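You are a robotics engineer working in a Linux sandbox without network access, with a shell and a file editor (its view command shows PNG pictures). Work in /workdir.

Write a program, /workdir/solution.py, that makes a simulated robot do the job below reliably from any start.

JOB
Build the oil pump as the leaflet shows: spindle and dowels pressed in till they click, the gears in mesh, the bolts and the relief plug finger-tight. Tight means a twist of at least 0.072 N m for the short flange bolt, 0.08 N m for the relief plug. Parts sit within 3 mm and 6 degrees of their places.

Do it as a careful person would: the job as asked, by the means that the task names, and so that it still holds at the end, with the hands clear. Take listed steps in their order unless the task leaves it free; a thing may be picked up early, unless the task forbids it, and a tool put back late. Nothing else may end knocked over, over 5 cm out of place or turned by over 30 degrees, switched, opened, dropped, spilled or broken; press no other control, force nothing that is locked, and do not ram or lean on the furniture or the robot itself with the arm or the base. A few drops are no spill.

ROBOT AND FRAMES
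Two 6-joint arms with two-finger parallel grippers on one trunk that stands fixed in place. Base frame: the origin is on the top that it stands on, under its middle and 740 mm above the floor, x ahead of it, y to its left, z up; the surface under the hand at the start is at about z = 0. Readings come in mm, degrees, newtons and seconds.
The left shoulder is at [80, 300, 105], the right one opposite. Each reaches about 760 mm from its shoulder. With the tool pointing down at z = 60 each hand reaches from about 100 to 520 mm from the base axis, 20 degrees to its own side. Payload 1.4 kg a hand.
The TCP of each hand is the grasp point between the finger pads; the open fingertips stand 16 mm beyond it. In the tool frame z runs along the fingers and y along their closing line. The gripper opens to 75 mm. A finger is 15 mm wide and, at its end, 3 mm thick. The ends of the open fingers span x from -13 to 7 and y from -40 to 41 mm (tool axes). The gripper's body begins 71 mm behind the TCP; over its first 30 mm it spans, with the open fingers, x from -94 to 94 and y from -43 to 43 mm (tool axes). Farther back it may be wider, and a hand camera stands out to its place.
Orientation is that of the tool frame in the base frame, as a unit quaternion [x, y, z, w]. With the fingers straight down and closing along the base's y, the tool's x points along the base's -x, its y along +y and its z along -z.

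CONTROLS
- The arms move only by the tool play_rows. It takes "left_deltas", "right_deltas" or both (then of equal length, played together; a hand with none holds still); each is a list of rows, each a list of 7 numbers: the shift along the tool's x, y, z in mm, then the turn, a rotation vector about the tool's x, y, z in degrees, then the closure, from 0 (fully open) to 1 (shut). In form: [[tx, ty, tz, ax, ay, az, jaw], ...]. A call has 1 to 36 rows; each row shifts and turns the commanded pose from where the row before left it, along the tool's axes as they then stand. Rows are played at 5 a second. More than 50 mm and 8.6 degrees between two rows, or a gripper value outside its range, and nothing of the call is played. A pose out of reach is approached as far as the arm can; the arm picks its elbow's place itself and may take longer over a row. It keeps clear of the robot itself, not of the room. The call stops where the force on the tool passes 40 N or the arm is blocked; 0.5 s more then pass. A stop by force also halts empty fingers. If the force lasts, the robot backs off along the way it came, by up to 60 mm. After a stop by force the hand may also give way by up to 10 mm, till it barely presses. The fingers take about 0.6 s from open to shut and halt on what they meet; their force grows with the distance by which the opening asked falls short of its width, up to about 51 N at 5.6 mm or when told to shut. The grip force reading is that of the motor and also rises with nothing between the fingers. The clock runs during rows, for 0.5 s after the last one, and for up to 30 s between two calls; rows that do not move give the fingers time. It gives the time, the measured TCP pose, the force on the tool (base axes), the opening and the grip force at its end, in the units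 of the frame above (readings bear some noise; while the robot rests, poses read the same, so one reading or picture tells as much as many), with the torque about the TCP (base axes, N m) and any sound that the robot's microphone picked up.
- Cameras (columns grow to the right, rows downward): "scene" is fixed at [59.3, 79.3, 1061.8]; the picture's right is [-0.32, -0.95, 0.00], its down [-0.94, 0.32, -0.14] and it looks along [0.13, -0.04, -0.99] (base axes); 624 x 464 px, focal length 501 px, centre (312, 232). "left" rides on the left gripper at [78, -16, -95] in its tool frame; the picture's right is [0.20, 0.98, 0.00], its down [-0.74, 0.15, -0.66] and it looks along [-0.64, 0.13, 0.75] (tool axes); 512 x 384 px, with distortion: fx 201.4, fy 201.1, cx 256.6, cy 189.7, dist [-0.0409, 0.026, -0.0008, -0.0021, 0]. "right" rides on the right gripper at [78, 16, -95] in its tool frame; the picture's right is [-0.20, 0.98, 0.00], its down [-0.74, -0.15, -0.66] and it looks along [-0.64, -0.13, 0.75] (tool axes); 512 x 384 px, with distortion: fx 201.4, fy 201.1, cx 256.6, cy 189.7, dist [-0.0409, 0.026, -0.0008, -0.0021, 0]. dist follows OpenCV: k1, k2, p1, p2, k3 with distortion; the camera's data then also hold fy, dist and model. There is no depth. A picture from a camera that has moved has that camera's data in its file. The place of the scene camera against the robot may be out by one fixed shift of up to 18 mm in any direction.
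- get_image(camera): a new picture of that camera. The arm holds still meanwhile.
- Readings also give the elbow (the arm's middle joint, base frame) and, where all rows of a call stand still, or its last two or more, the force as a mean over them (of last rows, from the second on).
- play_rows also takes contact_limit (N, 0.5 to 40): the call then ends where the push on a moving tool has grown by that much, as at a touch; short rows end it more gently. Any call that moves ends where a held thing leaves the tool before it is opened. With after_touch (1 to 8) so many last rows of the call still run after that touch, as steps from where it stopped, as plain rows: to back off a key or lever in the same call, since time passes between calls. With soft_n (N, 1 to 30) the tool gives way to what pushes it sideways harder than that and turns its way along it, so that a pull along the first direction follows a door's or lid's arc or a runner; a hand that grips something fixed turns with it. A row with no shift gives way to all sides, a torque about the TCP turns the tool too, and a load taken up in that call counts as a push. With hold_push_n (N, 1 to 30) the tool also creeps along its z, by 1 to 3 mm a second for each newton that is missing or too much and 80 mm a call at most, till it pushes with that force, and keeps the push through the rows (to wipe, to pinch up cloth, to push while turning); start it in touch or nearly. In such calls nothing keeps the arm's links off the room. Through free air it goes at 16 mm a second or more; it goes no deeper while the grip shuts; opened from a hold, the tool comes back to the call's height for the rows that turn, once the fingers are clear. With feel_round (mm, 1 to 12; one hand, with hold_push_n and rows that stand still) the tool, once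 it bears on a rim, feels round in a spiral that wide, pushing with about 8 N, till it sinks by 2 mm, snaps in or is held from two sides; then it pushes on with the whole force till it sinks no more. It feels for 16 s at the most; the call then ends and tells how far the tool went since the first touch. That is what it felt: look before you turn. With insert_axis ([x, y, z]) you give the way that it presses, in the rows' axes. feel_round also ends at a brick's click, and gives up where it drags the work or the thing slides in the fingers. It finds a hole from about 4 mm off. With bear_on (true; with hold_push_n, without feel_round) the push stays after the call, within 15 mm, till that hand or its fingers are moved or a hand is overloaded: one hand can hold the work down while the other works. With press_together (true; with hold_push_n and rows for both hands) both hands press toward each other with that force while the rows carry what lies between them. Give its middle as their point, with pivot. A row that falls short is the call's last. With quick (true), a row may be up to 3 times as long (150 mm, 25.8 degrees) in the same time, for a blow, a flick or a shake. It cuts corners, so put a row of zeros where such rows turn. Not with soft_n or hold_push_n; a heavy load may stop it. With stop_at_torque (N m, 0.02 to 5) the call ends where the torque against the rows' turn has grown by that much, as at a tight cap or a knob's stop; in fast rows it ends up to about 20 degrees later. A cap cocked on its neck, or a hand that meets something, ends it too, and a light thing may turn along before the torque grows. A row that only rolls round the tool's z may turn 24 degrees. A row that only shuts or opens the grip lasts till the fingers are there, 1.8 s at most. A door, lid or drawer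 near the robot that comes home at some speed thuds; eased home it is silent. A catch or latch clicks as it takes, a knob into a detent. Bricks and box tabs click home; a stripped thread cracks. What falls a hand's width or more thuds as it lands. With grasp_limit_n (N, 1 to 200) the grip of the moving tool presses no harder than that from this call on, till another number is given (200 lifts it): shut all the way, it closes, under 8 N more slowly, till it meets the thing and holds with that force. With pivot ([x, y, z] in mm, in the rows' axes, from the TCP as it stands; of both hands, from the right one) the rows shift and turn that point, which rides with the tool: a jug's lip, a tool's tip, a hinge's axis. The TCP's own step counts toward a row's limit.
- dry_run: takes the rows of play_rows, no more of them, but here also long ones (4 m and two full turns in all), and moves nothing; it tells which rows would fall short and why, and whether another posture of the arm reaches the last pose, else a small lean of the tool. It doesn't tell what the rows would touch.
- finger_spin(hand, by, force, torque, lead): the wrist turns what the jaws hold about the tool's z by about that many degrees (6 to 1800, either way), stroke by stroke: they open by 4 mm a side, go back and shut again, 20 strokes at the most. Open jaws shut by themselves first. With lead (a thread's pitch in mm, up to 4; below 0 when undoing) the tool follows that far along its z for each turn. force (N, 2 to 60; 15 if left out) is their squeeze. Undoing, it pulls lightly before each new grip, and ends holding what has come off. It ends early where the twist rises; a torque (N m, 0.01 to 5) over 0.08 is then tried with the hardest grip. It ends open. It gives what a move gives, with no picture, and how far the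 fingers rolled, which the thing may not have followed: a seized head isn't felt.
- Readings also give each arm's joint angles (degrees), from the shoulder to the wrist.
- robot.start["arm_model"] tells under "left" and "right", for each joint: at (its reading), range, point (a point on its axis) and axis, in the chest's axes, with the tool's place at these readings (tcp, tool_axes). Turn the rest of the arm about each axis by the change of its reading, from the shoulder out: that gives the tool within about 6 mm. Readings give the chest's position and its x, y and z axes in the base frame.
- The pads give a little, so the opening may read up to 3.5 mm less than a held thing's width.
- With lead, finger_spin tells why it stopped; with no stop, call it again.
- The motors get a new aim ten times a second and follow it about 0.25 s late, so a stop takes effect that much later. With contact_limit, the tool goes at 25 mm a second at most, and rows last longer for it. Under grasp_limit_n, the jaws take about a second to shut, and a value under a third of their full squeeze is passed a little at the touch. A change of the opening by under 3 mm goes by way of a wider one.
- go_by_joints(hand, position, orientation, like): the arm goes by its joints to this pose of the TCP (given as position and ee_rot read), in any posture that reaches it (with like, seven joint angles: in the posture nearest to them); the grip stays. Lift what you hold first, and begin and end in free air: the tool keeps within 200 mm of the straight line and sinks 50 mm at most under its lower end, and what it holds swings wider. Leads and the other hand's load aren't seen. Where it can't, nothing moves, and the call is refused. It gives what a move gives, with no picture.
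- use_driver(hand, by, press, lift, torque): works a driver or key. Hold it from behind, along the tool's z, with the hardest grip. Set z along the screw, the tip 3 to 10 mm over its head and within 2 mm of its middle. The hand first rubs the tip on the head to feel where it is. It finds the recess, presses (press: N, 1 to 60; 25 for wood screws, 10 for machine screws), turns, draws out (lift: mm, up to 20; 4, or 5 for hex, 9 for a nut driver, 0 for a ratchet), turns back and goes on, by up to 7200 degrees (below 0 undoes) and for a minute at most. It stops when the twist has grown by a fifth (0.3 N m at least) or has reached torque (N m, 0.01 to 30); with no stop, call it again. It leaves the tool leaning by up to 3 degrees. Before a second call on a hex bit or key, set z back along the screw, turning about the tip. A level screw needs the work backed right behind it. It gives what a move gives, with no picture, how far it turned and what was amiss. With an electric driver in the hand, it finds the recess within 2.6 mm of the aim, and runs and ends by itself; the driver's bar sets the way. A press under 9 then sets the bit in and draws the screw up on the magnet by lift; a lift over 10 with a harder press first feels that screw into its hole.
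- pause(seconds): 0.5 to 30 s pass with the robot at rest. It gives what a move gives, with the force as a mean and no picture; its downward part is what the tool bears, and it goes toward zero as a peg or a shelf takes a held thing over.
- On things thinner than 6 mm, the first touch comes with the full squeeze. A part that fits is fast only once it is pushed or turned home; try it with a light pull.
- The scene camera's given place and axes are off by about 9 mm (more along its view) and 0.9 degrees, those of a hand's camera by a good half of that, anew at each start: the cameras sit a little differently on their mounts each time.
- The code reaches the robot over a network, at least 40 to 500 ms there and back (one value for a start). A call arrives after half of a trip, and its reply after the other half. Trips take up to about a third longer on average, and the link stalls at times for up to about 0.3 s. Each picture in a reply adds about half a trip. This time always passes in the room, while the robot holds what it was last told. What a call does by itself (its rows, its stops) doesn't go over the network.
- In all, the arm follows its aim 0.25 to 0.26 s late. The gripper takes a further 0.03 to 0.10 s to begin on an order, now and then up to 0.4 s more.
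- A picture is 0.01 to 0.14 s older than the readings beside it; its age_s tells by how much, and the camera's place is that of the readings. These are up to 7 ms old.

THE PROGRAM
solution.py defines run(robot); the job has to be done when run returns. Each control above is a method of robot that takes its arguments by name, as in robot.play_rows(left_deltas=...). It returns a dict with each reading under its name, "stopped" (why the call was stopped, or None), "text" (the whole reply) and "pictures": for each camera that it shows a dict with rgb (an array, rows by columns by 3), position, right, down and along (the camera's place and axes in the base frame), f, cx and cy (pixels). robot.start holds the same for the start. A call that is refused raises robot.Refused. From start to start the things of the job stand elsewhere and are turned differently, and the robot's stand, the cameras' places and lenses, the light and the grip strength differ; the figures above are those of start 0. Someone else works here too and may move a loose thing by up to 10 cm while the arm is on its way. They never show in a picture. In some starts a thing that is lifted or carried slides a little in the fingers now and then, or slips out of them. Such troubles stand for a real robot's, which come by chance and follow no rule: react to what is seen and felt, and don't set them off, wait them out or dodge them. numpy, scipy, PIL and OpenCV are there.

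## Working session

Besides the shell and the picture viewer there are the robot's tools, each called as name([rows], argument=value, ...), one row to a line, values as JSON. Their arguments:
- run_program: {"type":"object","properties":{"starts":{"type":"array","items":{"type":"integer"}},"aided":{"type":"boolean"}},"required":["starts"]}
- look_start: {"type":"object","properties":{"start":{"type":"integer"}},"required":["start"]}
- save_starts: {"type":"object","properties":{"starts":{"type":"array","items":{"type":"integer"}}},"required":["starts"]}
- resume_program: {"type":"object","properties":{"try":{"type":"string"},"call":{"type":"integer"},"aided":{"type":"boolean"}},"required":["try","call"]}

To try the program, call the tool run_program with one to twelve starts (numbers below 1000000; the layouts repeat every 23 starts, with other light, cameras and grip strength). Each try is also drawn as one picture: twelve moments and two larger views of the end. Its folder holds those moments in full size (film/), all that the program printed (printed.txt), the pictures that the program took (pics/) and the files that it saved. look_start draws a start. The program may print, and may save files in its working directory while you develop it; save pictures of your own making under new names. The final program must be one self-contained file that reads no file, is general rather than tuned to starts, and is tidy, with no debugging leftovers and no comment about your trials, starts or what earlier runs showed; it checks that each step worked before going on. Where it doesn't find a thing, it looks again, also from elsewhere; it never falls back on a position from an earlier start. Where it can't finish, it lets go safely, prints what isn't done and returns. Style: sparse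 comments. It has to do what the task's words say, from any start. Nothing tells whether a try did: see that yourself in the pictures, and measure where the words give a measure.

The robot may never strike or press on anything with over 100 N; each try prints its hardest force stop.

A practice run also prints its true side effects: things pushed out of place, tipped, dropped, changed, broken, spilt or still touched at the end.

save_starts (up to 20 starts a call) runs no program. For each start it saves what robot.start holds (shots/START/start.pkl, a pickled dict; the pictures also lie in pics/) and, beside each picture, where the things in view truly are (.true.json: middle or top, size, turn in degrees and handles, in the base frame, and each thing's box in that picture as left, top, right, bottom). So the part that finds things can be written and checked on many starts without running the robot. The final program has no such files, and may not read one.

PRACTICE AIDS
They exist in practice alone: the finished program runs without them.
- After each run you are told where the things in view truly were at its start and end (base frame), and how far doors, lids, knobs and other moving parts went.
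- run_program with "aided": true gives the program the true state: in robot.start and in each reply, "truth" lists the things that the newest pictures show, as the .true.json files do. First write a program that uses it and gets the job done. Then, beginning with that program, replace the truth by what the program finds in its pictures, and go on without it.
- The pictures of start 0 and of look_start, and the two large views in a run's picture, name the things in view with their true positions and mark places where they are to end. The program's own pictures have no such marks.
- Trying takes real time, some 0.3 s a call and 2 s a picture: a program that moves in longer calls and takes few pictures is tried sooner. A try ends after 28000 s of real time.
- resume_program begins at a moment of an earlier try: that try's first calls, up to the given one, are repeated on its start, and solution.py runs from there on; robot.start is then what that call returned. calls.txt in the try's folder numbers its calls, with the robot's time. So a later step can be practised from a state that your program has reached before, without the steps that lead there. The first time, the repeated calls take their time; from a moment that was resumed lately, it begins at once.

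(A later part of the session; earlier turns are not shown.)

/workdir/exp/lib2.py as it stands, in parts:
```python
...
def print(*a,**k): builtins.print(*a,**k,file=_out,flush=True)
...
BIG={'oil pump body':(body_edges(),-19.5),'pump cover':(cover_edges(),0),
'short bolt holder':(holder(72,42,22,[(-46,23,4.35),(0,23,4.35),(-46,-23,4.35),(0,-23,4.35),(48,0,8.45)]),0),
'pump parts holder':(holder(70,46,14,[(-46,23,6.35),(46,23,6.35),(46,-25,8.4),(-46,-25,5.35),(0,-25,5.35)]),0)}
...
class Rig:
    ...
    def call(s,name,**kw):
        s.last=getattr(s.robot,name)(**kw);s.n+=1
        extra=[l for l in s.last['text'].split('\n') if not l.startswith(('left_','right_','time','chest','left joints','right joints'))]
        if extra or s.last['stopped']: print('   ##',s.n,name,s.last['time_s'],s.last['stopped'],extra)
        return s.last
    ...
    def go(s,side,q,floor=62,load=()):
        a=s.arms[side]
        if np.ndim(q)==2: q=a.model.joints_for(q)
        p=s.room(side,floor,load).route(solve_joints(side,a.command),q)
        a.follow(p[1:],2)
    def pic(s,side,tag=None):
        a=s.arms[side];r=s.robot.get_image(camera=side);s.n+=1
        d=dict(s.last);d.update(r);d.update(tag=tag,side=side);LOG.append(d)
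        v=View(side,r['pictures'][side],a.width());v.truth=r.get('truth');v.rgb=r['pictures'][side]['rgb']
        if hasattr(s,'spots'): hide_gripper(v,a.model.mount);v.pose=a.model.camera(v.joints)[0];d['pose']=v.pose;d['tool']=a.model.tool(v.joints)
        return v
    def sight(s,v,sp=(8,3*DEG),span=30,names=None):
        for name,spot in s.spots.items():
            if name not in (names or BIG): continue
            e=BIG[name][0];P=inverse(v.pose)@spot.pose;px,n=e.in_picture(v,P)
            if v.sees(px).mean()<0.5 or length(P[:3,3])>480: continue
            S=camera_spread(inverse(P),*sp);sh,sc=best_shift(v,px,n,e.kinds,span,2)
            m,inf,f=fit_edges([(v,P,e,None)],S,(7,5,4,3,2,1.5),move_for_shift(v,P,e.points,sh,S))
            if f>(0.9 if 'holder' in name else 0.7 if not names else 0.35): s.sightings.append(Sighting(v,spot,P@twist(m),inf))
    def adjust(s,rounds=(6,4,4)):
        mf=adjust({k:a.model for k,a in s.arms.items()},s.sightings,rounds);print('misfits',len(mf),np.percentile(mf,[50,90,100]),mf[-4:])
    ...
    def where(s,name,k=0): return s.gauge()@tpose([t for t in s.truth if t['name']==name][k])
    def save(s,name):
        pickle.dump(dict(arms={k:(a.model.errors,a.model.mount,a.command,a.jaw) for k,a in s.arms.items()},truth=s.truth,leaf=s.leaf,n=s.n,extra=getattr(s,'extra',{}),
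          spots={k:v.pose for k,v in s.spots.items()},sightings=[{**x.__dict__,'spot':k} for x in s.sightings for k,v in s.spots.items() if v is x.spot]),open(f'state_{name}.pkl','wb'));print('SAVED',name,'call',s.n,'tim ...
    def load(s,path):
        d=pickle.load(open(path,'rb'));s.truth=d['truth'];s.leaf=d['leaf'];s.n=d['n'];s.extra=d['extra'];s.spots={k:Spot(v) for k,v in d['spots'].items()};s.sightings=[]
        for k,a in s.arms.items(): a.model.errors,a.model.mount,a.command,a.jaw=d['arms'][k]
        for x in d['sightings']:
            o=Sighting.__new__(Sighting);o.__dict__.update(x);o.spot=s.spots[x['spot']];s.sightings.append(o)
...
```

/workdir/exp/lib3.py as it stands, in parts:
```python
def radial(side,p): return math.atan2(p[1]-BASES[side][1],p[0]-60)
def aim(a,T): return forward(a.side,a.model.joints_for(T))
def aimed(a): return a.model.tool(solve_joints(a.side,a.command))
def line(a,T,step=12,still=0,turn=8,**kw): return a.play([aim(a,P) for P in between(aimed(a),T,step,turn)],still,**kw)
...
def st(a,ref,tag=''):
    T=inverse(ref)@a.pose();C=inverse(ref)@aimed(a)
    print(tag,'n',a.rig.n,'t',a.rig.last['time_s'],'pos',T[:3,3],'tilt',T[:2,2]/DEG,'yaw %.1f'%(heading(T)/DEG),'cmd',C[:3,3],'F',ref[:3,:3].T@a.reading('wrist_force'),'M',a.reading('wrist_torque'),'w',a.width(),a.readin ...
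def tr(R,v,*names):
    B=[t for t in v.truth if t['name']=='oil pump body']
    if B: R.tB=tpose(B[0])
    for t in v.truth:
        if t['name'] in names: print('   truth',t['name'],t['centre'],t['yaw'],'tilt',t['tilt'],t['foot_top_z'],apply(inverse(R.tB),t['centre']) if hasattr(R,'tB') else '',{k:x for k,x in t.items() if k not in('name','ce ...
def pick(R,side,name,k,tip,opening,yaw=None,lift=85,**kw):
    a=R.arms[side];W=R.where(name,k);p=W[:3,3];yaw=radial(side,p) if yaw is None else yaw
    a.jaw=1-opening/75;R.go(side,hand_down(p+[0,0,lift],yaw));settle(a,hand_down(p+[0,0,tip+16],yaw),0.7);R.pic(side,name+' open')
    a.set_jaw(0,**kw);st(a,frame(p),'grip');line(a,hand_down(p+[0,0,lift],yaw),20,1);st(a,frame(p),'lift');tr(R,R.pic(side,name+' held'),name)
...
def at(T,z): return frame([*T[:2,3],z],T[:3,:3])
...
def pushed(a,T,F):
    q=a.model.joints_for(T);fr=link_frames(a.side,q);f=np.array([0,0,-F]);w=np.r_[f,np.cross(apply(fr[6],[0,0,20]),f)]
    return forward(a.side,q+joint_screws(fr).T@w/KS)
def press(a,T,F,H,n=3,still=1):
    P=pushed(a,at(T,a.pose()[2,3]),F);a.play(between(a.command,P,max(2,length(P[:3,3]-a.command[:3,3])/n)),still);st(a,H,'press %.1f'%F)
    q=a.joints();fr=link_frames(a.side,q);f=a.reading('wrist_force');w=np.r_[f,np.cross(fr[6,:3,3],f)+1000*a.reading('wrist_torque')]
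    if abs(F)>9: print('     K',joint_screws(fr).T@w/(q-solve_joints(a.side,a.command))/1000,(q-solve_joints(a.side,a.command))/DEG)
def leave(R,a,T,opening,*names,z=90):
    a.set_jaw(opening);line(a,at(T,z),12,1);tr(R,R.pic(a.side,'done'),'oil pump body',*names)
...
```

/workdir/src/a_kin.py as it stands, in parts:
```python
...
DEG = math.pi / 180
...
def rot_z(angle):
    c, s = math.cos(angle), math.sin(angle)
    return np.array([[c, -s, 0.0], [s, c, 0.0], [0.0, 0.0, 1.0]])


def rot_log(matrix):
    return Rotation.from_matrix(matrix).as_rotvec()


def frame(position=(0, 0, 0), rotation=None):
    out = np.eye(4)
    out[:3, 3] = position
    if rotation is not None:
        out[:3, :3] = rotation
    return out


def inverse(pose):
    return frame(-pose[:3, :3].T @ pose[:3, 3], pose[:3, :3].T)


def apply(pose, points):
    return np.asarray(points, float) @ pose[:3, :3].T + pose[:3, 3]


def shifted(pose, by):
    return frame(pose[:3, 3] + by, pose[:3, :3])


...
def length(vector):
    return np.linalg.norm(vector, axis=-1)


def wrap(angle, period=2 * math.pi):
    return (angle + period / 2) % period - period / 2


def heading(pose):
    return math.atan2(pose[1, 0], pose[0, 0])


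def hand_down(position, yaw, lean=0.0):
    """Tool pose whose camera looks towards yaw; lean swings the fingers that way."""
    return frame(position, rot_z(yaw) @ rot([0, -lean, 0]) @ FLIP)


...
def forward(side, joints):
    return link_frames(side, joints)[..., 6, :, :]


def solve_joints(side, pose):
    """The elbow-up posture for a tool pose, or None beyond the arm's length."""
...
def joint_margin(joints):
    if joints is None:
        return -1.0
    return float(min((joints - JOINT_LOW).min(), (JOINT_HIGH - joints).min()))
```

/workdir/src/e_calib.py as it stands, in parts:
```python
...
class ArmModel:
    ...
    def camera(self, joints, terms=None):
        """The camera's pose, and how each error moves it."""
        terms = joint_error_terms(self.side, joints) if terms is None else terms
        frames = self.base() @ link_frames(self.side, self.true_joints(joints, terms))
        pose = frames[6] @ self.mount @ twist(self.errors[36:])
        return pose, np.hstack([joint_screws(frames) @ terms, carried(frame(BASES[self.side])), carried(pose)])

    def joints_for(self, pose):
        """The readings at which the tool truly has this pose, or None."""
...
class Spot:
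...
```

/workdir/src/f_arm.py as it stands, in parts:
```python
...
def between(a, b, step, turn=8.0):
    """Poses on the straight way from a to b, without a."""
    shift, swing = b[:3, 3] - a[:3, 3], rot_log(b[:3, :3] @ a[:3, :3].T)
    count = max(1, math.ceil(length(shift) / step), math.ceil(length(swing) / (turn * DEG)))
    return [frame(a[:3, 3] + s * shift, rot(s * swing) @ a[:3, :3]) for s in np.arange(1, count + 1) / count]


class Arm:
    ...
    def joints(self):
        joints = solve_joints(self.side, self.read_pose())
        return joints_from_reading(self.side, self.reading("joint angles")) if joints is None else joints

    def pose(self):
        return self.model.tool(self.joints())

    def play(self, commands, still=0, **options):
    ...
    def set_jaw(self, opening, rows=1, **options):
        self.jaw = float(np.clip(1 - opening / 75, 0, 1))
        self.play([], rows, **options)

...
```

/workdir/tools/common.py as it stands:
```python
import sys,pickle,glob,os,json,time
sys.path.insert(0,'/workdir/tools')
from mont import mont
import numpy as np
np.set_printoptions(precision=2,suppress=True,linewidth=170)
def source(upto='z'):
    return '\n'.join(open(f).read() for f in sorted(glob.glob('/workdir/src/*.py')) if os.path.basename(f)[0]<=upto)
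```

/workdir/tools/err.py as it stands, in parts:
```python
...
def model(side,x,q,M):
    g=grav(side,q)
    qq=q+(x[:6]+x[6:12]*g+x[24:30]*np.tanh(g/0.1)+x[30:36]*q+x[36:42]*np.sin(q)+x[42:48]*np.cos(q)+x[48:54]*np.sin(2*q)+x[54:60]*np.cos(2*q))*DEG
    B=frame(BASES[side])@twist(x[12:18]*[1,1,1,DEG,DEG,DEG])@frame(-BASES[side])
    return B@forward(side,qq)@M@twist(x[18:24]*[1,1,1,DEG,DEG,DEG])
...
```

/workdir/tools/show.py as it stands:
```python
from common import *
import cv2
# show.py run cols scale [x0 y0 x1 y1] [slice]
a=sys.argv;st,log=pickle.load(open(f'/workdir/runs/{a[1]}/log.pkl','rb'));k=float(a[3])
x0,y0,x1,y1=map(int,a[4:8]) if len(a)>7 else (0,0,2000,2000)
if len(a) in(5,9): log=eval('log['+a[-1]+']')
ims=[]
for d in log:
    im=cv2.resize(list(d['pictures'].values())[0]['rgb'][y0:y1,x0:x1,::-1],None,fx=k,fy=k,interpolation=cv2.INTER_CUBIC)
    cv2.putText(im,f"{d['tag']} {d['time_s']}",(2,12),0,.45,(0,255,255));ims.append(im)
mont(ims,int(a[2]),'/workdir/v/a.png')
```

```bash
cd /workdir && r=$(ls runs | tail -1); grep -v settle runs/$r/out.txt | sed 's/M \[[^]]*\]//; s/  */ /g'; python tools/show.py $r 5 2 175 110 335 260
```

```text
misfits 22 [1.05 2.15 4.01] [0.69 0.94 2.16 1.25]
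 n 85 t 130.4 pos [-0.16 -0.35 68.81] tilt [ 0.22 -0.06] yaw 68.1 cmd [ 0. 0. 69.] F [ 0.13 1.05 -0.1 ] w 8.4 51.1
press 3.0 n 86 t 131.9 pos [-0.74 -2.67 65.85] tilt [ 0.05 -0.53] yaw 68.1 cmd [-0.63 -1.96 62.51] F [ 0.37 -0.72 -0.1 ] w 8.4 51.2
press 3.0 n 87 t 133.1 pos [-1.47 -2.46 64.26] tilt [-0.3 -0.46] yaw 68.1 cmd [-0.61 -1.91 59.56] F [ 0.06 -0.44 2.1 ] w 8.4 50.7
press 6.0 n 88 t 134.6 pos [-0.77 -2.73 61.04] tilt [-0.19 -0.44] yaw 68.4 cmd [-1.17 -3.67 51.66] F [0.39 3.53 2.1 ] w 8.4 50.8
press 10.0 n 89 t 136.1 pos [-1.23 -2.78 59.13] tilt [-0.19 -0.44] yaw 68.3 cmd [-1.81 -5.72 40.04] F [-0.17 0.61 8.4 ] w 8.4 51.4
 K [267.72 76.78 58.36 12.6 39.95 -77. ] [-0.03 -1.98 -1.42 2.85 -0.11 -0.02]
 ## 90 play_rows 137.6 None ['heard: snap']
press 14.0 n 90 t 137.6 pos [-1.59 -3.12 54.22] tilt [-0.1 -0.2] yaw 68.3 cmd [-2.36 -7.55 29.71] F [ 0.49 0.7 12.1 ] w 8.4 51.1
 K [-85. 90.42 60.53 13.23 1.1 14.36] [-0.06 -2.42 -1.94 4.04 -0.14 0.03]
press 0.0 n 91 t 139.0 pos [-1.27 -2.19 55.34] tilt [-0.1 -0.21] yaw 68.1 cmd [ 0. 0. 54.22] F [-0.05 -1.36 2. ] w 8.4 51.1
 truth oil pump body [286.0, 62.0, 25.0] 57.0 tilt 0 [0.0, 50.0] [19.5 0. 25. ] {}
 truth dowel [251.0, 9.0, 35.0] -110.0 tilt 1 [23.0, 46.0] [-44.01 0.49 35. ] {}
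 truth dowel [300.0, 83.0, 35.0] -75.0 tilt 1 [23.0, 47.0] [44.74 -0.3 35. ] {}
grip n 98 t 148.8 pos [-0.23 -0.21 41.45] tilt [-0.07 -0.2 ] yaw 177.7 cmd [-0. 0. 42.] F [-0.1 0.7 -1.1] w 10.4 51.4
lift n 99 t 150.3 pos [-0. -0.34 82.11] tilt [-0.3 -0.2] yaw 177.7 cmd [-0. 0. 85.] F [ 1.3 0.4 -1.6] w 10.4 50.6
 truth idler spindle [360.0, 287.0, 61.0] -42.0 tilt 1 [40.0, 81.0] [248.5 60.48 61. ] {}
misfits 23 [1.13 2.77 4.14] [0.75 1.13 2.18 2.92]
 n 105 t 160.2 pos [-0.25 -0.32 61.08] tilt [0.12 0.19] yaw 72.6 cmd [ 0. 0. 60.] F [ 0.17 0.11 -0.1 ] w 10.4 51.1
SAVED s call 105 time 160.2
press 3.0 n 106 t 161.7 pos [-0.53 -2.19 58.27] tilt [ 0.05 -0.16] yaw 72.7 cmd [-0.44 -1.88 55.02] F [-0.22 -0.39 0. ] w 10.4 51.1
press 3.0 n 107 t 162.9 pos [-1.19 -2.49 56.72] tilt [-0.04 -0.28] yaw 72.6 cmd [-0.43 -1.84 52.22] F [0.38 1.22 0.6 ] w 10.4 51.1
press 6.0 n 108 t 164.4 pos [-1.07 -1.94 53.99] tilt [-0.06 -0.17] yaw 72.6 cmd [-0.82 -3.53 44.61] F [-0.34 1.22 2.9 ] w 10.4 51.0
press 8.0 n 109 t 165.9 pos [-1.14 -2. 51.24] tilt [-0.08 -0.06] yaw 72.7 cmd [-1.03 -4.51 37.85] F [-1.3 -0.04 5.8 ] w 10.4 51.2
press 10.0 n 110 t 167.4 pos [-1.07 -2.08 49.93] tilt [-0.08 -0.06] yaw 72.8 cmd [-1.22 -5.39 31.08] F [ 0.17 -0.61 9.6 ] w 10.4 51.1
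 K [-123.53 99.64 61.51 8.14 -23.64 -16.61] [-0.04 -1.71 -1.78 3.44 -0.15 0.13]
 ## 111 play_rows 168.8 None ['heard: snap']
press 14.0 n 111 t 168.8 pos [-1.22 -2.05 45.73] tilt [-0.08 -0.06] yaw 72.7 cmd [-1.6 -7.15 21.71] F [ 0.11 0.56 12. ] w 10.4 51.6
 K [-3.07 85.8 63.92 11.8 15.74 23.14] [-0.07 -2.46 -1.84 4.26 -0.18 0.07]
press 20.0 n 112 t 170.3 pos [-1.24 -2.19 45.22] tilt [-0.08 -0.06] yaw 72.8 cmd [-1.98 -9.16 5.48] F [-0.11 0.53 17.7 ] w 10.4 50.8
 K [45.71 80.38 55.48 9.31 17.23 19.92] [-0.06 -3.91 -3.28 7.18 -0.23 0.18]
press 0.0 n 113 t 171.8 pos [-0.74 -1.5 46.44] tilt [-0.07 -0.06] yaw 72.7 cmd [ 0. 0. 45.22] F [-0.53 0.61 0.7 ] w 10.4 50.9
 truth oil pump body [286.0, 62.0, 25.0] 57.0 tilt 0 [0.0, 50.0] [19.5 0. 25. ] {}
 truth idler spindle [267.0, 32.0, 23.0] -91.0 tilt 0 [3.0, 43.0] [-16.01 -0.4 23. ] {}
SAVED s2 call 116 time 175.1
 ## 117 play_rows 176.8 None ['left hand out of reach, approached as far as the arm can: row 4 (row 4: joint 4 at its end (1 is at the shoulder); short by 13.0 mm and 2.0 degrees)']
grip n 121 t 183.7 pos [ 0.26 -0.19 27.83] tilt [-0.01 -0.18] yaw 146.6 cmd [-0. 0. 28.] F [1.2 0.6 0.9] w 36.8 50.9
 ## 122 play_rows 185.0 None ['left hand out of reach, approached as far as the arm can: row 3 (row 3: joint 4 at its end (1 is at the shoulder); short by 8.0 mm and 0.0 degrees)']
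lift n 122 t 185.0 pos [-0.27 0.82 73.26] tilt [-0.27 0.13] yaw 146.6 cmd [-0. 0. 85.] F [ 0.3 -0.1 -1.1] w 36.8 50.8
 truth idler gear [399.0, 72.0, 55.0] -169.0 tilt 0 [45.0, 65.0] [ 89.43 -89.32 55. ] {}
misfits 24 [1.25 3.66 9.58] [0.92 2.97 2.88 9.58]
 n 130 t 200.2 pos [-0.01 -0.78 76.81] tilt [0.14 0.31] yaw -180.0 cmd [-0.01 -0.78 76.81] F [ 0.46 1.28 -0.8 ] w 36.8 51.4
SAVED i call 130 time 200.2
press 2.0 n 131 t 201.7 pos [ 0.88 0.55 72.05] tilt [0.49 0.24] yaw 179.9 cmd [ 1.67 1.07 72.47] F [-1.32 -1.98 -1.3 ] w 36.8 51.2
press 2.0 n 132 t 203.2 pos [ 0.63 -0.06 68.69] tilt [ 0.28 -0.16] yaw -180.0 cmd [ 1.68 1.13 67.72] F [-0.49 -0.7 -1.3 ] w 36.8 51.2
press 2.0 n 133 t 204.4 pos [ 0.38 -0.21 65.93] tilt [ 0.22 -0.25] yaw -180.0 cmd [ 1.69 1.17 64.37] F [-0.33 -0.58 0. ] w 36.8 51.1
press 2.0 n 134 t 205.7 pos [ 0.26 -0.04 64.73] tilt [ 0.22 -0.26] yaw -180.0 cmd [ 1.69 1.2 61.62] F [-0.02 -0.5 0.2 ] w 36.8 50.9
press 2.0 n 135 t 206.8 pos [ 0.16 -0.09 64.09] tilt [ 0.26 -0.41] yaw -180.0 cmd [ 1.69 1.21 60.42] F [ 0.94 0.39 -0.3 ] w 36.8 51.0
press 2.0 n 136 t 207.9 pos [ 0.16 -0.09 63.59] tilt [ 0.26 -0.41] yaw -180.0 cmd [ 1.69 1.22 59.78] F [ 0.55 0.97 -0.5 ] w 36.8 50.9
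press 2.0 n 137 t 208.9 pos [ 0.42 0.08 63.09] tilt [ 0.27 -0.41] yaw -180.0 cmd [ 1.7 1.23 59.28] F [-0. 0.72 -0.3 ] w 36.8 51.1
press 3.0 n 138 t 210.2 pos [ 0.41 0.08 59.21] tilt [ 0.37 -0.21] yaw -180.0 cmd [ 2.55 1.86 56.65] F [-0.61 0.55 -1.1 ] w 36.8 50.6
press 0.0 n 139 t 211.5 pos [-0.6 0.15 59.11] tilt [ 0.12 -0.21] yaw 180.0 cmd [ 0. 0. 59.21] F [ 0.3 0.81 -0.8 ] w 36.8 51.0
 truth idler gear [267.0, 32.0, 39.0] -80.0 tilt 1 [28.0, 49.0] [-16.01 -0.4 39. ] {}
 truth oil pump body [286.0, 62.0, 25.0] 57.0 tilt 0 [0.0, 50.0] [19.5 0. 25. ] {}
 truth idler gear [267.0, 32.0, 24.0] -80.0 tilt 0 [14.0, 34.0] [-16.01 -0.4 24. ] {}
SAVED i2 call 143 time 214.3
grip n 148 t 225.7 pos [ 0.33 -0.33 55.75] tilt [0.05 0.09] yaw 106.7 cmd [-0. 0. 56.] F [0. 0. 0.9] w 11.2 50.9
lift n 149 t 227.2 pos [ 0.4 -0.65 111.42] tilt [-0. 0.41] yaw 106.6 cmd [ -0. 0. 115.] F [ 0.1 0.2 -1.8] w 11.2 51.1
 truth drive gear [109.0, 109.0, 84.0] -106.0 tilt 0 [56.0, 112.0] [-37.48 174.04 84. ] {}
misfits 26 [ 1.61 4.65 13.74] [ 1.65 8.2 13.74 4.54]
 n 157 t 241.2 pos [ 0.79 0.95 88.72] tilt [0.13 0.23] yaw 77.7 cmd [ 0.79 0.95 88.72] F [-0.2 0.83 -1.5 ] w 11.2 51.4
SAVED g call 157 time 241.2
press 2.0 n 158 t 242.6 pos [-0.75 -1.31 85.13] tilt [ 0.21 -0.21] yaw 77.6 cmd [-0.24 -1.55 84.77] F [ 0.6 2.33 -1.8 ] w 11.2 51.4
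press 2.0 n 159 t 243.9 pos [-0.15 -1.76 81.72] tilt [ 0.14 -0.45] yaw 77.7 cmd [-0.23 -1.51 81.18] F [ 0.2 -0.83 -1.5 ] w 11.2 51.0
press 2.0 n 160 t 245.2 pos [-0.54 -2.24 79.21] tilt [ 0.14 -0.45] yaw 77.7 cmd [-0.23 -1.47 77.78] F [ 0.08 -0.3 -1. ] w 11.2 51.2
press 2.0 n 161 t 246.5 pos [-0.74 -2.11 76.81] tilt [ 0.14 -0.45] yaw 77.7 cmd [-0.22 -1.44 75.27] F [ 0.55 0.25 -0.3 ] w 11.2 51.6
press 2.0 n 162 t 247.8 pos [-1.03 -2.06 76.77] tilt [ 0.05 -0.58] yaw 77.6 cmd [-0.22 -1.42 72.87] F [-0.53 -0.11 0.9 ] w 11.2 51.3
 truth idler gear [267.0, 32.0, 24.0] -80.0 tilt 0 [14.0, 34.0] [-16.01 -0.4 24. ] {}
 truth drive gear [287.0, 56.0, 52.0] -79.0 tilt 1 [23.0, 81.0] [15.01 -4.11 52. ] {}
press 2.0 n 164 t 249.1 pos [-1.51 -2.52 77.06] tilt [-0.28 -0.66] yaw 72.2 cmd [-0.36 -1.38 72.83] F [ 0.2 -1.91 2. ] w 11.2 51.6
press 2.0 n 165 t 250.2 pos [-1.72 -2.9 77.11] tilt [-0.48 -0.8 ] yaw 66.4 cmd [-0.49 -1.31 73.12] F [-0.63 -1.39 1.2 ] w 11.2 50.2
press 2.0 n 166 t 251.3 pos [-2.18 -3.44 77.11] tilt [-0.69 -0.69] yaw 60.2 cmd [-0.62 -1.23 73.17] F [-0.39 0.22 1. ] w 11.2 51.2
press 2.0 n 167 t 252.3 pos [-1.3 -2.44 77.09] tilt [-0.34 -0.45] yaw 54.3 cmd [-0.74 -1.12 73.16] F [-0.66 -0.45 1.1 ] w 11.2 50.3
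press 2.0 n 168 t 253.4 pos [-1.02 -1.62 77.06] tilt [-0.19 -0.34] yaw 48.2 cmd [-0.85 -0.99 73.14] F [ 0.25 -0.55 1.3 ] w 11.2 50.5
press 2.0 n 169 t 254.5 pos [ 0.17 -0.68 77.12] tilt [ 0.07 -0.37] yaw 42.3 cmd [-0.94 -0.85 73.11] F [-0.22 -0.39 1.2 ] w 11.2 51.3
press 2.0 n 170 t 255.6 pos [ 0.07 -0.5 77.14] tilt [ 0.02 -0.25] yaw 36.3 cmd [-1.02 -0.68 73.15] F [ 0.14 -0.75 1.5 ] w 11.2 50.9
press 2.0 n 171 t 256.7 pos [-0.15 -0.5 77.13] tilt [ 0.06 -0.26] yaw 30.3 cmd [-1.09 -0.5 73.17] F [1.02 1.17 0.5 ] w 11.2 51.3
 truth idler gear [267.0, 32.0, 24.0] -80.0 tilt 0 [14.0, 34.0] [-16.01 -0.4 24. ] {}
 truth drive gear [285.0, 58.0, 52.0] -126.0 tilt 1 [23.0, 80.0] [15.6 -1.34 52. ] {}
press 3.0 n 173 t 258.2 pos [-0.15 -0.5 77.13] tilt [ 0.06 -0.26] yaw 30.3 cmd [-1.63 -0.74 71.17] F [0.25 0.53 2. ] w 11.2 50.9
press 5.0 n 174 t 259.7 pos [-0.54 -0.49 76.79] tilt [ 0.09 -0.15] yaw 30.1 cmd [-2.7 -1.18 67.2 ] F [ 0.73 -0.72 4.7 ] w 11.2 51.0
press 0.0 n 175 t 261.2 pos [ 0.24 -0. 77.45] tilt [ 0.07 -0.26] yaw 30.1 cmd [ 0. 0. 76.79] F [ 0.22 0.39 -0.7 ] w 11.2 50.4
 truth oil pump body [286.0, 62.0, 25.0] 57.0 tilt 0 [0.0, 50.0] [19.5 0. 25. ] {}
 truth idler gear [267.0, 32.0, 24.0] -80.0 tilt 0 [14.0, 34.0] [-16.01 -0.4 24. ] {}
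 truth drive gear [285.0, 62.0, 46.0] -125.0 tilt 19 [12.0, 81.0] [18.96 0.84 46. ] {}
SAVED g2 call 179 time 268.9
real 226.1611363887787
```

View /workdir/v/a.png

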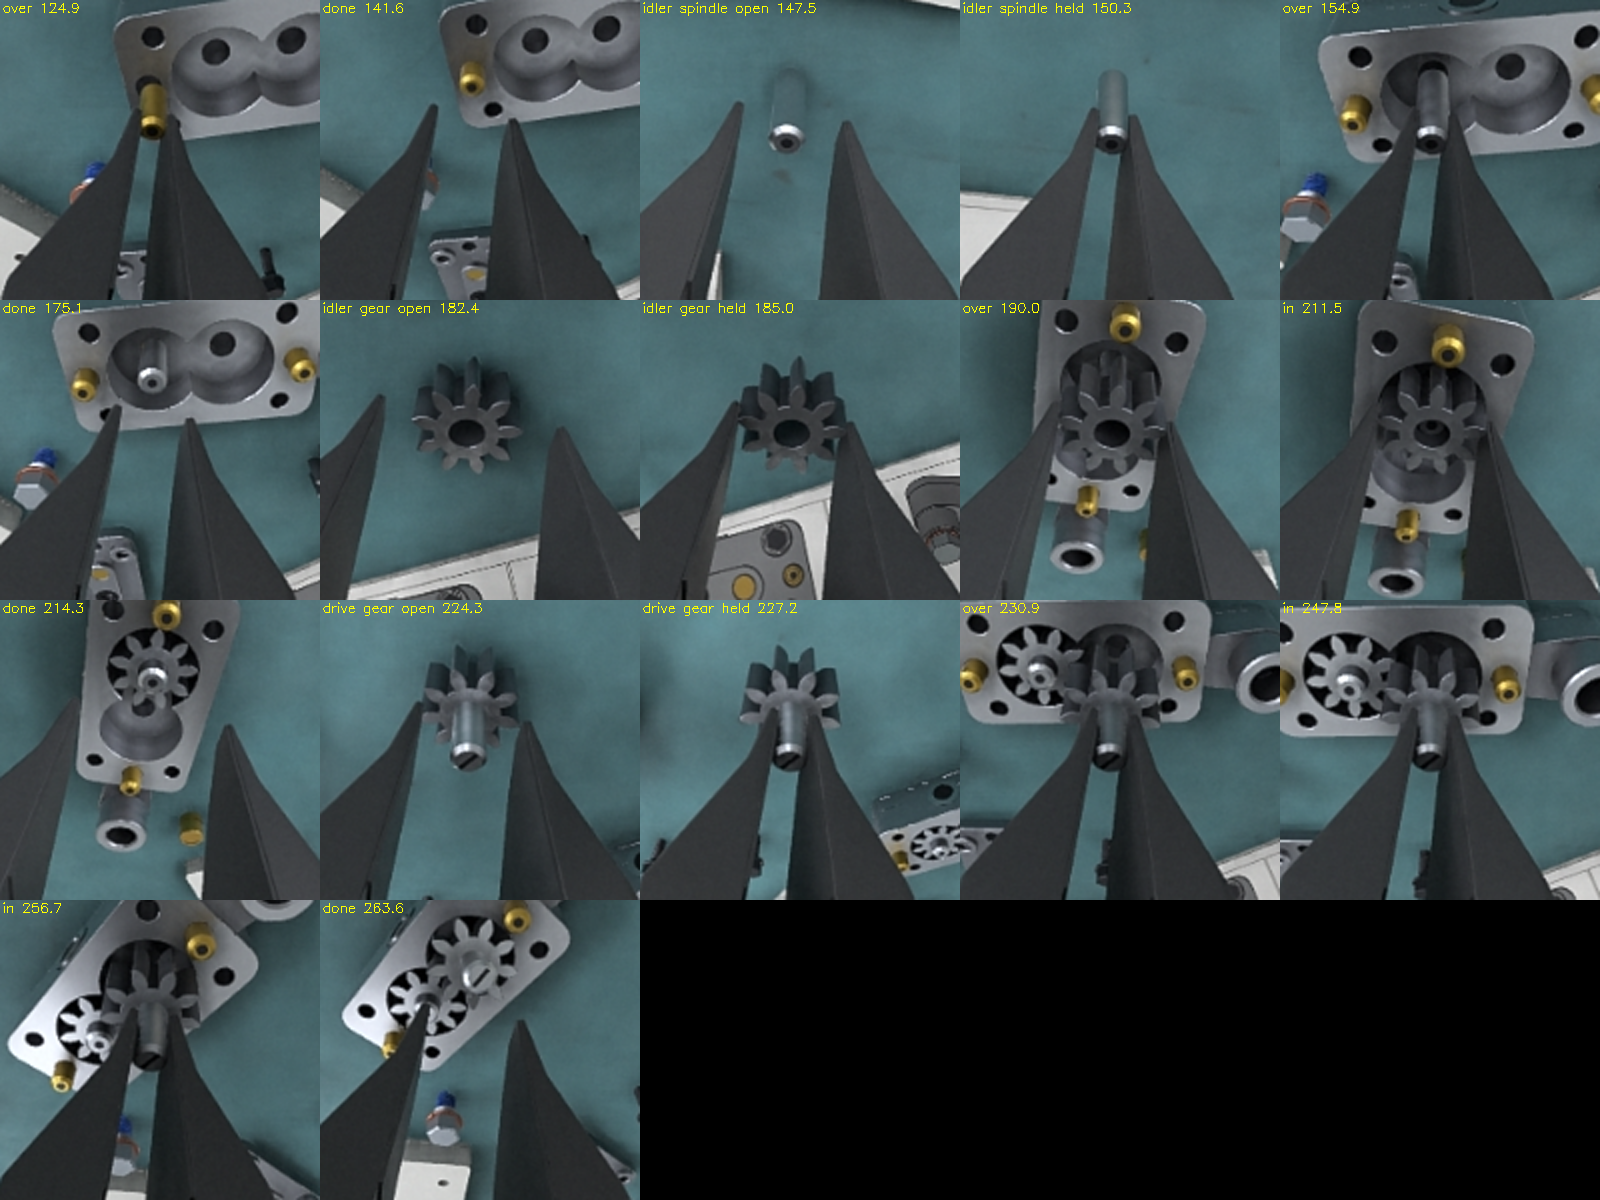

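```bash
cd /workdir
grep settle runs/013_start0/out.txt | tr -d '\n' | sed 's/  settle//g; s/  */ /g'
sed -i 's/KS=np.array(\[80,80,80,10,10,10.\])/KS=np.array([80,83,59,11,11,11.])/' exp/lib3.py
cat >> exp/lib3.py <<'E'
DITH=np.array([.6,-.5,.4,-.3,.2,-.1,0])[:,None]*DEG*np.array([1,1,-1,1,1,1])
def anchor(a,g):
    qc=solve_joints(a.side,a.command);a.command=forward(a.side,qc+g*(a.joints()-qc))
def settle(a,T,tol=0.5,step=15):
    for k in range(5):
        q=a.model.joints_for(T)
        a.play([aim(a,P) for P in between(aimed(a),T,step)]+list(forward(a.side,q+DITH)),1)
        e=a.pose()[:3,3]-T[:3,3];print('  settle',e)
        if length(e[:2])<tol and abs(e[2])<1.2: break
        anchor(a,1 if length(e)>2.5 else 0.6)
def relook(R,side):
    name='oil pump body';old=R.spots[name];R.spots[name]=Spot(old.pose);R.spots['old%d'%R.n]=old
    n=len(R.sightings);R.sight(R.pic(side,'over'),(3,1*DEG),8,[name]);R.adjust()
    if len(R.sightings)==n: print('NOT SEEN');return old.pose
    s=R.sightings[-1];W=R.arms[side].model.camera(s.joints)[0]@s.pose;D=inverse(R.spots[name].pose)@W
    print('body moved',R.spots[name].pose[:2,3]-old.pose[:2,3],'direct',apply(D,[0,0,35]),rot_log(D[:3,:3])/DEG)
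    return R.spots[name].pose@frame(apply(D,[0,0,35])-[0,0,35])
def over(R,side,xy,z,yaw=None,high=90):
    a=R.arms[side];H=R.spots['oil pump body'].pose@frame([*xy,0]);yaw=radial(side,H[:3,3]) if yaw is None else yaw
    if high: R.go(side,hand_down(H[:3,3]+[0,0,max(high,z+5)],yaw))
    line(a,hand_down(H[:3,3]+[0,0,z+2],yaw),12,2)
    H=relook(R,side)@frame([*xy,0]);T=hand_down(H[:3,3]+[0,0,z],yaw);settle(a,T);return H,T
def seek(a,T,zc,H,gain=2.5,n=6,F=2.5,spin=0):
    line(a,at(T,zc-2),2,1);st(a,H,'touch')
    for k in range(n):
        z=a.pose()[2,3]
        if z<zc-gain: return True
        P=pushed(a,at(T,z),F/2);P=shifted(P,[0,0,-F])
        a.play([shifted(P,r*np.array([math.cos(i*1.9+k),math.sin(i*1.9+k),0]))@frame(rotation=rot_z(spin*DEG*r/4*(-1)**(i//2))) for i,r in enumerate([0,2.5,3.5,3.3,3,2.7,2.4,2.1,1.8,1.4,1,0])],1);st(a,H,'wiggle')
        e=a.pose()[:3,3]-T[:3,3];a.command=shifted(a.command,0.7*e*[1,1,0])
E
python - <<'E'
import re
s=open('/workdir/exp/lib2.py').read()
s=s.replace("if names and name not in names: continue","if name not in (names or BIG): continue").replace("else 0.7)","else 0.7 if not names else 0.35)")
open('/workdir/exp/lib2.py','w').write(s)
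E
cat > exp/e8.py <<'E'
def main(R):
    R.load('/workdir/runs/013_start0/state_g.pkl');a=R.arms['left']
    yaw=heading(a.pose())+math.pi-7*DEG
    H,T=over(R,'left',(16,0),80,yaw,high=0);st(a,H);R.save('g')
    seek(a,T,77,H,spin=3);tr(R,R.pic('left','in'),'idler gear','drive gear')
    for z in (68,62,56,52): line(a,at(T,z),2,1);st(a,H)
    press(a,T,0,H)
    leave(R,a,T,30,'idler gear','drive gear',z=100)
    R.go('left',np.array([60,-10,95,80,0,0])*DEG);R.save('g2')
    a=R.arms['right'];C=R.spots['pump cover'].pose;B=R.spots['oil pump body'].pose
    for gx in (-16,-20,-12):
      for rel in (0,180):
        print(gx,rel,[joint_margin(a.model.joints_for(hand_down(apply(W,[gx,0,z]),heading(W)+rel*DEG)))/DEG for W,z in((C,18),(C,85),(B,85),(B,50))])
    p=apply(C,[-16,0,0]);yaw=heading(C)
    a.jaw=0;R.go('right',hand_down(p+[0,0,85],yaw));settle(a,hand_down(p+[0,0,18],yaw),0.7,8);R.pic('right','open')
    a.set_jaw(0);st(a,C,'grip');line(a,hand_down(p+[0,0,92],yaw),20,1);st(a,C,'lift');tr(R,R.pic('right','held'),'pump cover')
    H,T=over(R,'right',(-16,0),59.5+18+3,heading(B),high=92);st(a,H);R.save('c')
    for z in (74,68,62,56,50,46): line(a,at(T,z),2,1);st(a,H)
    tr(R,R.pic('right','in'),'pump cover')
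    for F in(5,10,0): press(a,T,F,H)
    leave(R,a,T,75,'pump cover','drive gear',z=90);R.save('c2')
E
tools/mk lib3 e8
```

```text
 [-0.88 0.18 0.33] [ 0.2 -0.33 -0.19] [-0.22 0.19 -0.55] [ 0.45 -0.25 -1.77] [ 0.13 -0.38 1.08] [-11.19 -5.64 0.72] [-0.15 0.08 0.29] [ 0.19 0.11 -9.04] [-0.25 1.54 -1. ] [-0.65 0.6 -0.18] [ 0.64 -0.44 -0.19] [-0.82 -0.84 0.47] [ 0.32 -0.34 -0.25] [ 0.29 -1.54 -2.68] [0.37 1.01 0.46] [ 0.42 -1.41 -1.07] [-0.34 1.19 0.72]
```

resume_program(try="013_start0", call=157, aided=true)

```text
start 0: the program ran to its end; ended at 320 s after 45 calls; force stops 0; side effects: none; picture: runs/014_start0/film.png
truly, at the start (base frame, mm): oil pump body middle [286.0, 61.0, 25.0], turned 56.0 degrees; idler gear middle [399.0, 70.0, 10.0], turned -169.0 degrees; drive gear middle [109.0, 110.0, 28.0], turned -106.0 degrees; pump cover middle [393.0, -125.0, 8.0], turned -35.0 degrees; relief plunger middle [294.0, 165.0, 9.0], turned 41.0 degrees; idler spindle middle [360.0, 287.0, 20.0], turned -42.0 degrees; dowel middle [413.0, 274.0, 12.0], turned -38.0 degrees; short flange bolt middle [425.0, -298.0, 18.0], turned 163.0 degrees; short flange bolt middle [101.0, -105.0, 18.0], turned -94.0 degrees; short flange bolt middle [166.0, -62.0, 18.0], turned -35.0 degrees; short flange bolt middle [416.0, -41.0, 18.0], turned -70.0 degrees; relief plug middle [283.0, -67.0, 18.0], turned 83.0 degrees; pump parts holder middle [270.0, 280.0, 7.0], turned -90.0 degrees; short bolt holder middle [265.0, -190.0, 11.0], turned -90.0 degrees; leaflet middle [581.0, 59.0, 133.0], turned -87.0 degrees; red bench bin middle [690.0, 530.0, 38.0], turned -88.0 degrees
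truly, at the end (base frame, mm): oil pump body middle [286.0, 62.0, 25.0], turned 57.0 degrees; idler gear middle [267.0, 32.0, 24.0], turned -80.0 degrees; drive gear middle [284.0, 59.0, 32.0], turned -86.0 degrees; pump cover middle [275.0, 46.0, 42.0], turned 57.0 degrees; relief plunger middle [294.0, 165.0, 9.0], turned 41.0 degrees; idler spindle middle [267.0, 32.0, 23.0], turned -91.0 degrees; dowel middle [251.0, 8.0, 35.0], turned -110.0 degrees; dowel middle [300.0, 83.0, 35.0], turned -75.0 degrees; short flange bolt middle [425.0, -298.0, 18.0], turned 163.0 degrees; short flange bolt middle [101.0, -105.0, 18.0], turned -94.0 degrees; short flange bolt middle [166.0, -62.0, 18.0], turned -35.0 degrees; short flange bolt middle [416.0, -41.0, 18.0], turned -70.0 degrees; relief plug middle [283.0, -67.0, 18.0], turned 83.0 degrees; short bolt holder middle [265.0, -190.0, 11.0], turned -90.0 degrees; pump parts holder middle [270.0, 280.0, 7.0], turned -90.0 degrees; leaflet middle [581.0, 59.0, 133.0], turned -87.0 degrees
```

```bash
cd /workdir && r=$(ls runs | tail -1); cat runs/$r/out.txt | sed 's/M \[[^]]*\]//; s/  */ /g'; python tools/show.py $r 4 1.6 140 70 380 280
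```

```text
misfits 27 [ 1.43 4.73 13.6 ] [ 8.12 13.6 4.73 0.3 ]
body moved [-0.35 0.19] direct [ 0. -0.03 34.76] [-0.03 0.06 -0.04]
 settle [ 0.28 0.16 -1.31]
 settle [-0.03 -0.26 -0.16]
 n 161 t 247.7 pos [-0.23 -0.12 79.84] tilt [0. 0.06] yaw 70.4 cmd [ 0. 0. 80.] F [-0.17 -0.11 -2. ] w 11.2 50.7
SAVED g call 161 time 247.7
touch n 162 t 249.2 pos [-0.31 -0.88 77.27] tilt [-0.07 -0.29] yaw 70.4 cmd [ 0. 0. 75.24] F [-0.08 -0.06 0.5 ] w 11.2 51.1
wiggle n 163 t 252.5 pos [-0.73 -0.43 76.94] tilt [-0.19 -0.19] yaw 70.3 cmd [-0.14 -0.41 72.18] F [ 0.3 -0.28 0.2 ] w 11.2 51.2
wiggle n 164 t 255.7 pos [-0.52 -0.54 76.88] tilt [-0.26 -0.55] yaw 70.3 cmd [-0.14 -0.41 71.86] F [0.31 1.89 0.8 ] w 11.2 50.7
wiggle n 165 t 259.0 pos [-0.31 0.06 76.91] tilt [-0.28 -0.32] yaw 70.3 cmd [-0.14 -0.41 71.79] F [-0.22 -0.75 2. ] w 11.2 51.1
wiggle n 166 t 262.3 pos [-0.28 0.2 76.91] tilt [-0.28 -0.32] yaw 70.3 cmd [-0.14 -0.41 71.82] F [-0.56 -0.25 1. ] w 11.2 51.4
wiggle n 167 t 265.6 pos [ 0.05 0.81 72.32] tilt [-0.09 -0.07] yaw 70.3 cmd [-0.14 -0.41 71.83] F [ 0.7 0.94 -1.7 ] w 11.2 51.1
 truth idler gear [267.0, 32.0, 24.0] -80.0 tilt 0 [14.0, 34.0] [-16.01 -0.4 24. ] {}
 truth drive gear [284.0, 58.0, 47.0] -86.0 tilt 1 [18.0, 76.0] [15.06 -0.5 47. ] {}
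 n 169 t 267.1 pos [ 0.29 0.85 70.12] tilt [-0.09 -0.07] yaw 70.3 cmd [ 0. 0. 68.24] F [ 0.56 0.61 -1.4 ] w 11.2 51.3
 n 170 t 268.6 pos [ 0.21 1.19 64.73] tilt [-0.09 -0.07] yaw 70.1 cmd [ 0. 0. 62.24] F [-0.67 -0.08 -1.2 ] w 11.2 51.0
 n 171 t 270.1 pos [-0.13 1.01 58.52] tilt [-0.09 -0.07] yaw 70.1 cmd [ 0. 0. 56.24] F [ 0.14 -0.03 -1.1 ] w 11.2 51.6
 n 172 t 271.4 pos [ 0.25 1.02 57.17] tilt [-0.07 -0.18] yaw 70.1 cmd [ 0. 0. 52.24] F [-0.58 -0.75 1.6 ] w 11.2 51.5
press 0.0 n 173 t 272.9 pos [-0.05 1.43 57.88] tilt [-0.08 -0.18] yaw 70.1 cmd [ 0. 0. 57.17] F [-0.61 0.56 -1.4 ] w 11.2 50.6
 truth oil pump body [286.0, 62.0, 25.0] 57.0 tilt 0 [0.0, 50.0] [19.5 0. 25. ] {}
 truth idler gear [267.0, 32.0, 24.0] -80.0 tilt 0 [14.0, 34.0] [-16.01 -0.4 24. ] {}
 truth drive gear [284.0, 58.0, 32.0] -86.0 tilt 0 [4.0, 60.0] [15.06 -0.5 32. ] {}
SAVED g2 call 177 time 279.8
-16 0 [30.404562423298817, 16.23366797973634, 9.88566441425665, 17.759627534488985]
-16 180 [8.488446072855865, 8.43982357692464, -61.03072674569653, -60.99065247397576]
-20 0 [30.62803567813569, 16.44982460790043, 10.591844485620362, 18.402583740935043]
-20 180 [9.111172800290872, 9.061495997247938, -61.00909747840584, -60.96854144326101]
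-12 0 [30.17403309165862, 16.009265067788846, 9.140157045865699, 17.0887323479555]
-12 180 [7.870254143328954, 7.822683233730956, -61.05186025588361, -61.012256453674404]
 settle [-0.58 -0.46 -0.2 ]
 settle [-0.37 -0.26 -0.49]
grip n 182 t 291.8 pos [-16.07 -0.38 17.61] tilt [ 0.12 -0.16] yaw -179.9 cmd [-16. -0. 18.] F [-0.21 -0.39 -0.2 ] w 57.6 50.8
lift n 183 t 293.5 pos [-16.57 -1.86 85.17] tilt [-0.36 -0.92] yaw -179.9 cmd [-16. -0. 92.] F [-0.75 0.2 -2.1 ] w 57.6 51.1
 truth pump cover [392.0, -126.0, 74.0] -35.0 tilt 1 [66.0, 83.0] [ -80.44 -191.29 74. ] {}
misfits 27 [ 1.43 4.73 13.6 ] [ 8.12 13.6 4.73 0.3 ]
NOT SEEN
 settle [ 0.32 -0.67 -3.89]
 settle [-0.01 0.41 0.29]
 n 189 t 303.6 pos [ 0.33 0.23 80.79] tilt [-0.39 0.13] yaw 179.9 cmd [-0. -0. 80.5] F [-0.56 -0.61 -2.1 ] w 57.6 51.3
SAVED c call 189 time 303.6
 n 190 t 305.2 pos [ 0.37 0.21 76.69] tilt [-0.34 -0.02] yaw 179.9 cmd [-0. -0. 74.] F [ 0.55 -0.47 -0.5 ] w 57.6 50.8
 n 191 t 306.7 pos [-0.09 0.05 68.78] tilt [-0.44 0.03] yaw 179.9 cmd [-0. -0. 68.] F [ 0.91 -0.83 -2. ] w 57.6 50.8
 n 192 t 308.1 pos [ 0.18 -0.32 62.17] tilt [-0.4 -0.12] yaw 179.9 cmd [-0. -0. 62.] F [-0.14 0.03 -0.9 ] w 57.6 51.0
 n 193 t 309.6 pos [-0.27 -0.32 57.77] tilt [-0.39 -0.12] yaw 179.9 cmd [-0. -0. 56.] F [ 1.17 0.77 -1.8 ] w 57.6 51.5
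 n 194 t 311.1 pos [-0.07 -0.24 53.15] tilt [-0.24 -0.08] yaw 179.9 cmd [-0. -0. 50.] F [ 0.39 -0.22 -1. ] w 57.6 50.2
 n 195 t 312.4 pos [ 0.15 -0.22 52.84] tilt [-0.14 -0.13] yaw 179.9 cmd [-0. -0. 46.] F [ 1.3 -0.34 1.2 ] w 57.6 51.0
 truth pump cover [275.0, 46.0, 42.0] 57.0 tilt 0 [34.0, 50.0] [ 0.09 0.51 42. ] {}
press 5.0 n 197 t 314.1 pos [-0.05 -0.47 52.45] tilt [-0.24 -0.07] yaw -179.9 cmd [-1.56 -0.52 40.06] F [-0.72 -0.36 1.9 ] w 57.6 50.8
press 10.0 n 198 t 315.6 pos [-0.04 -0.12 51.43] tilt [-0.08 0.23] yaw 179.9 cmd [-3.6 -1.05 26.94] F [ 0.36 -1.08 8. ] w 57.6 50.9
 K [233.89 71.92 55.52 3.59 0.59 -60.59] [-0.11 -2.48 -1.96 1.95 0.49 -0.02]
press 0.0 n 199 t 317.1 pos [-0.05 -0.12 52.63] tilt [-0.18 0.28] yaw 179.9 cmd [-0. -0. 51.43] F [-1. -0.66 -2. ] w 57.6 50.6
 truth oil pump body [286.0, 62.0, 25.0] 57.0 tilt 0 [0.0, 50.0] [19.5 0. 25. ] {}
 truth drive gear [284.0, 59.0, 32.0] -86.0 tilt 0 [4.0, 60.0] [15.89 0.04 32. ] {}
 truth pump cover [275.0, 46.0, 42.0] 57.0 tilt 0 [34.0, 49.0] [ 0.09 0.51 42. ] {}
SAVED c2 call 202 time 319.8
real 177.647563457489
```

View /workdir/v/a.png

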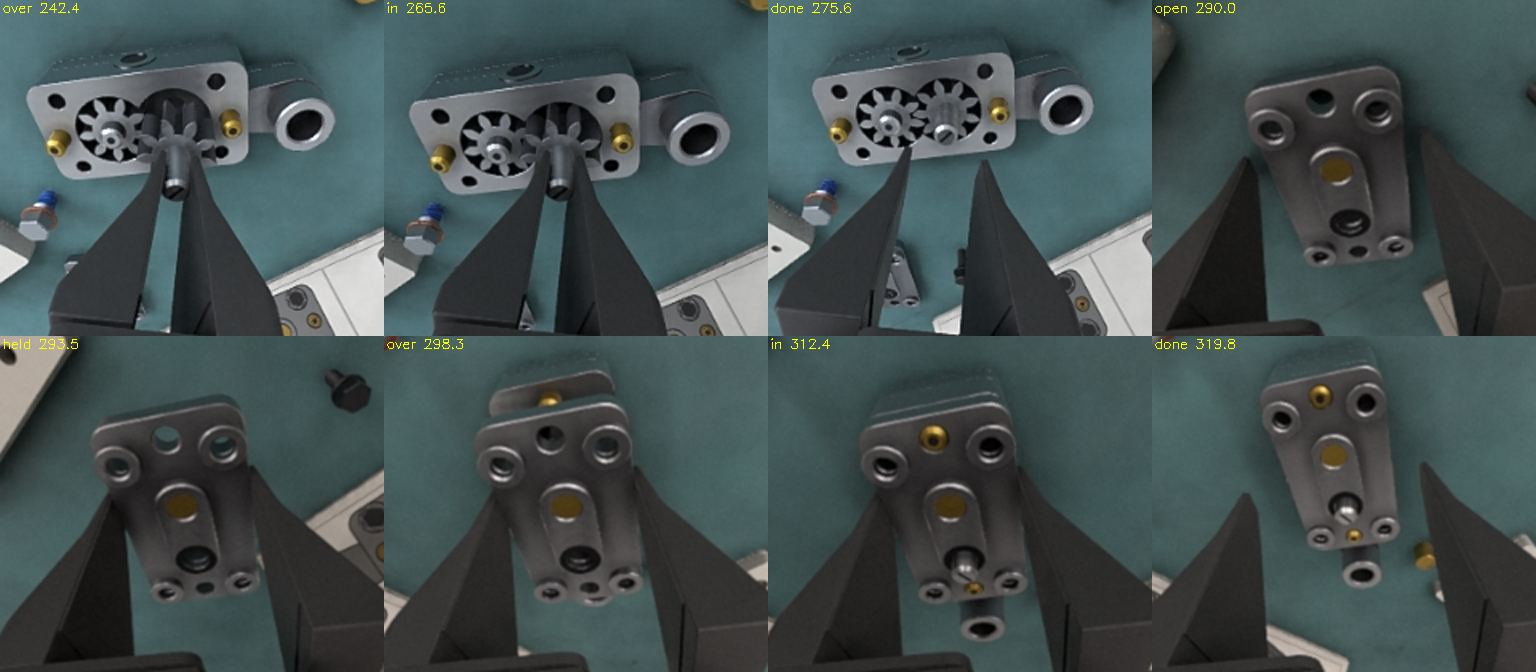

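```bash
cd /workdir
cat > exp/e9.py <<'E'
def hexyaw(R,side,name,k):
    W=R.where(name,k);r=radial(side,W[:3,3]);return r+wrap(heading(W)-90*DEG-r,60*DEG)
def main(R):
    R.load('/workdir/runs/014_start0/state_c2.pkl');a=R.arms['right'];N='short flange bolt'
    pick(R,'right',N,2,29.5,35,hexyaw(R,'right',N,2),lift=110)
    H,T=over(R,'right',(-39,-20),98,high=110);st(a,H);R.save('b')
    seek(a,T,94.5,H)
    for z in (88,82,76,70): line(a,at(T,z),2,1);st(a,H)
    tr(R,R.pic('right','in'),N);press(a,T,5,H);press(a,T,2,H);R.save('b2')
    for k in range(5):
        R.call('finger_spin',hand='right',by=360,force=20,torque=0.1,lead=1.25);st(a,H);tr(R,R.pic('right','spun'),N,'oil pump body')
E
tools/mk lib3 e9
```

```text
(no output)
```

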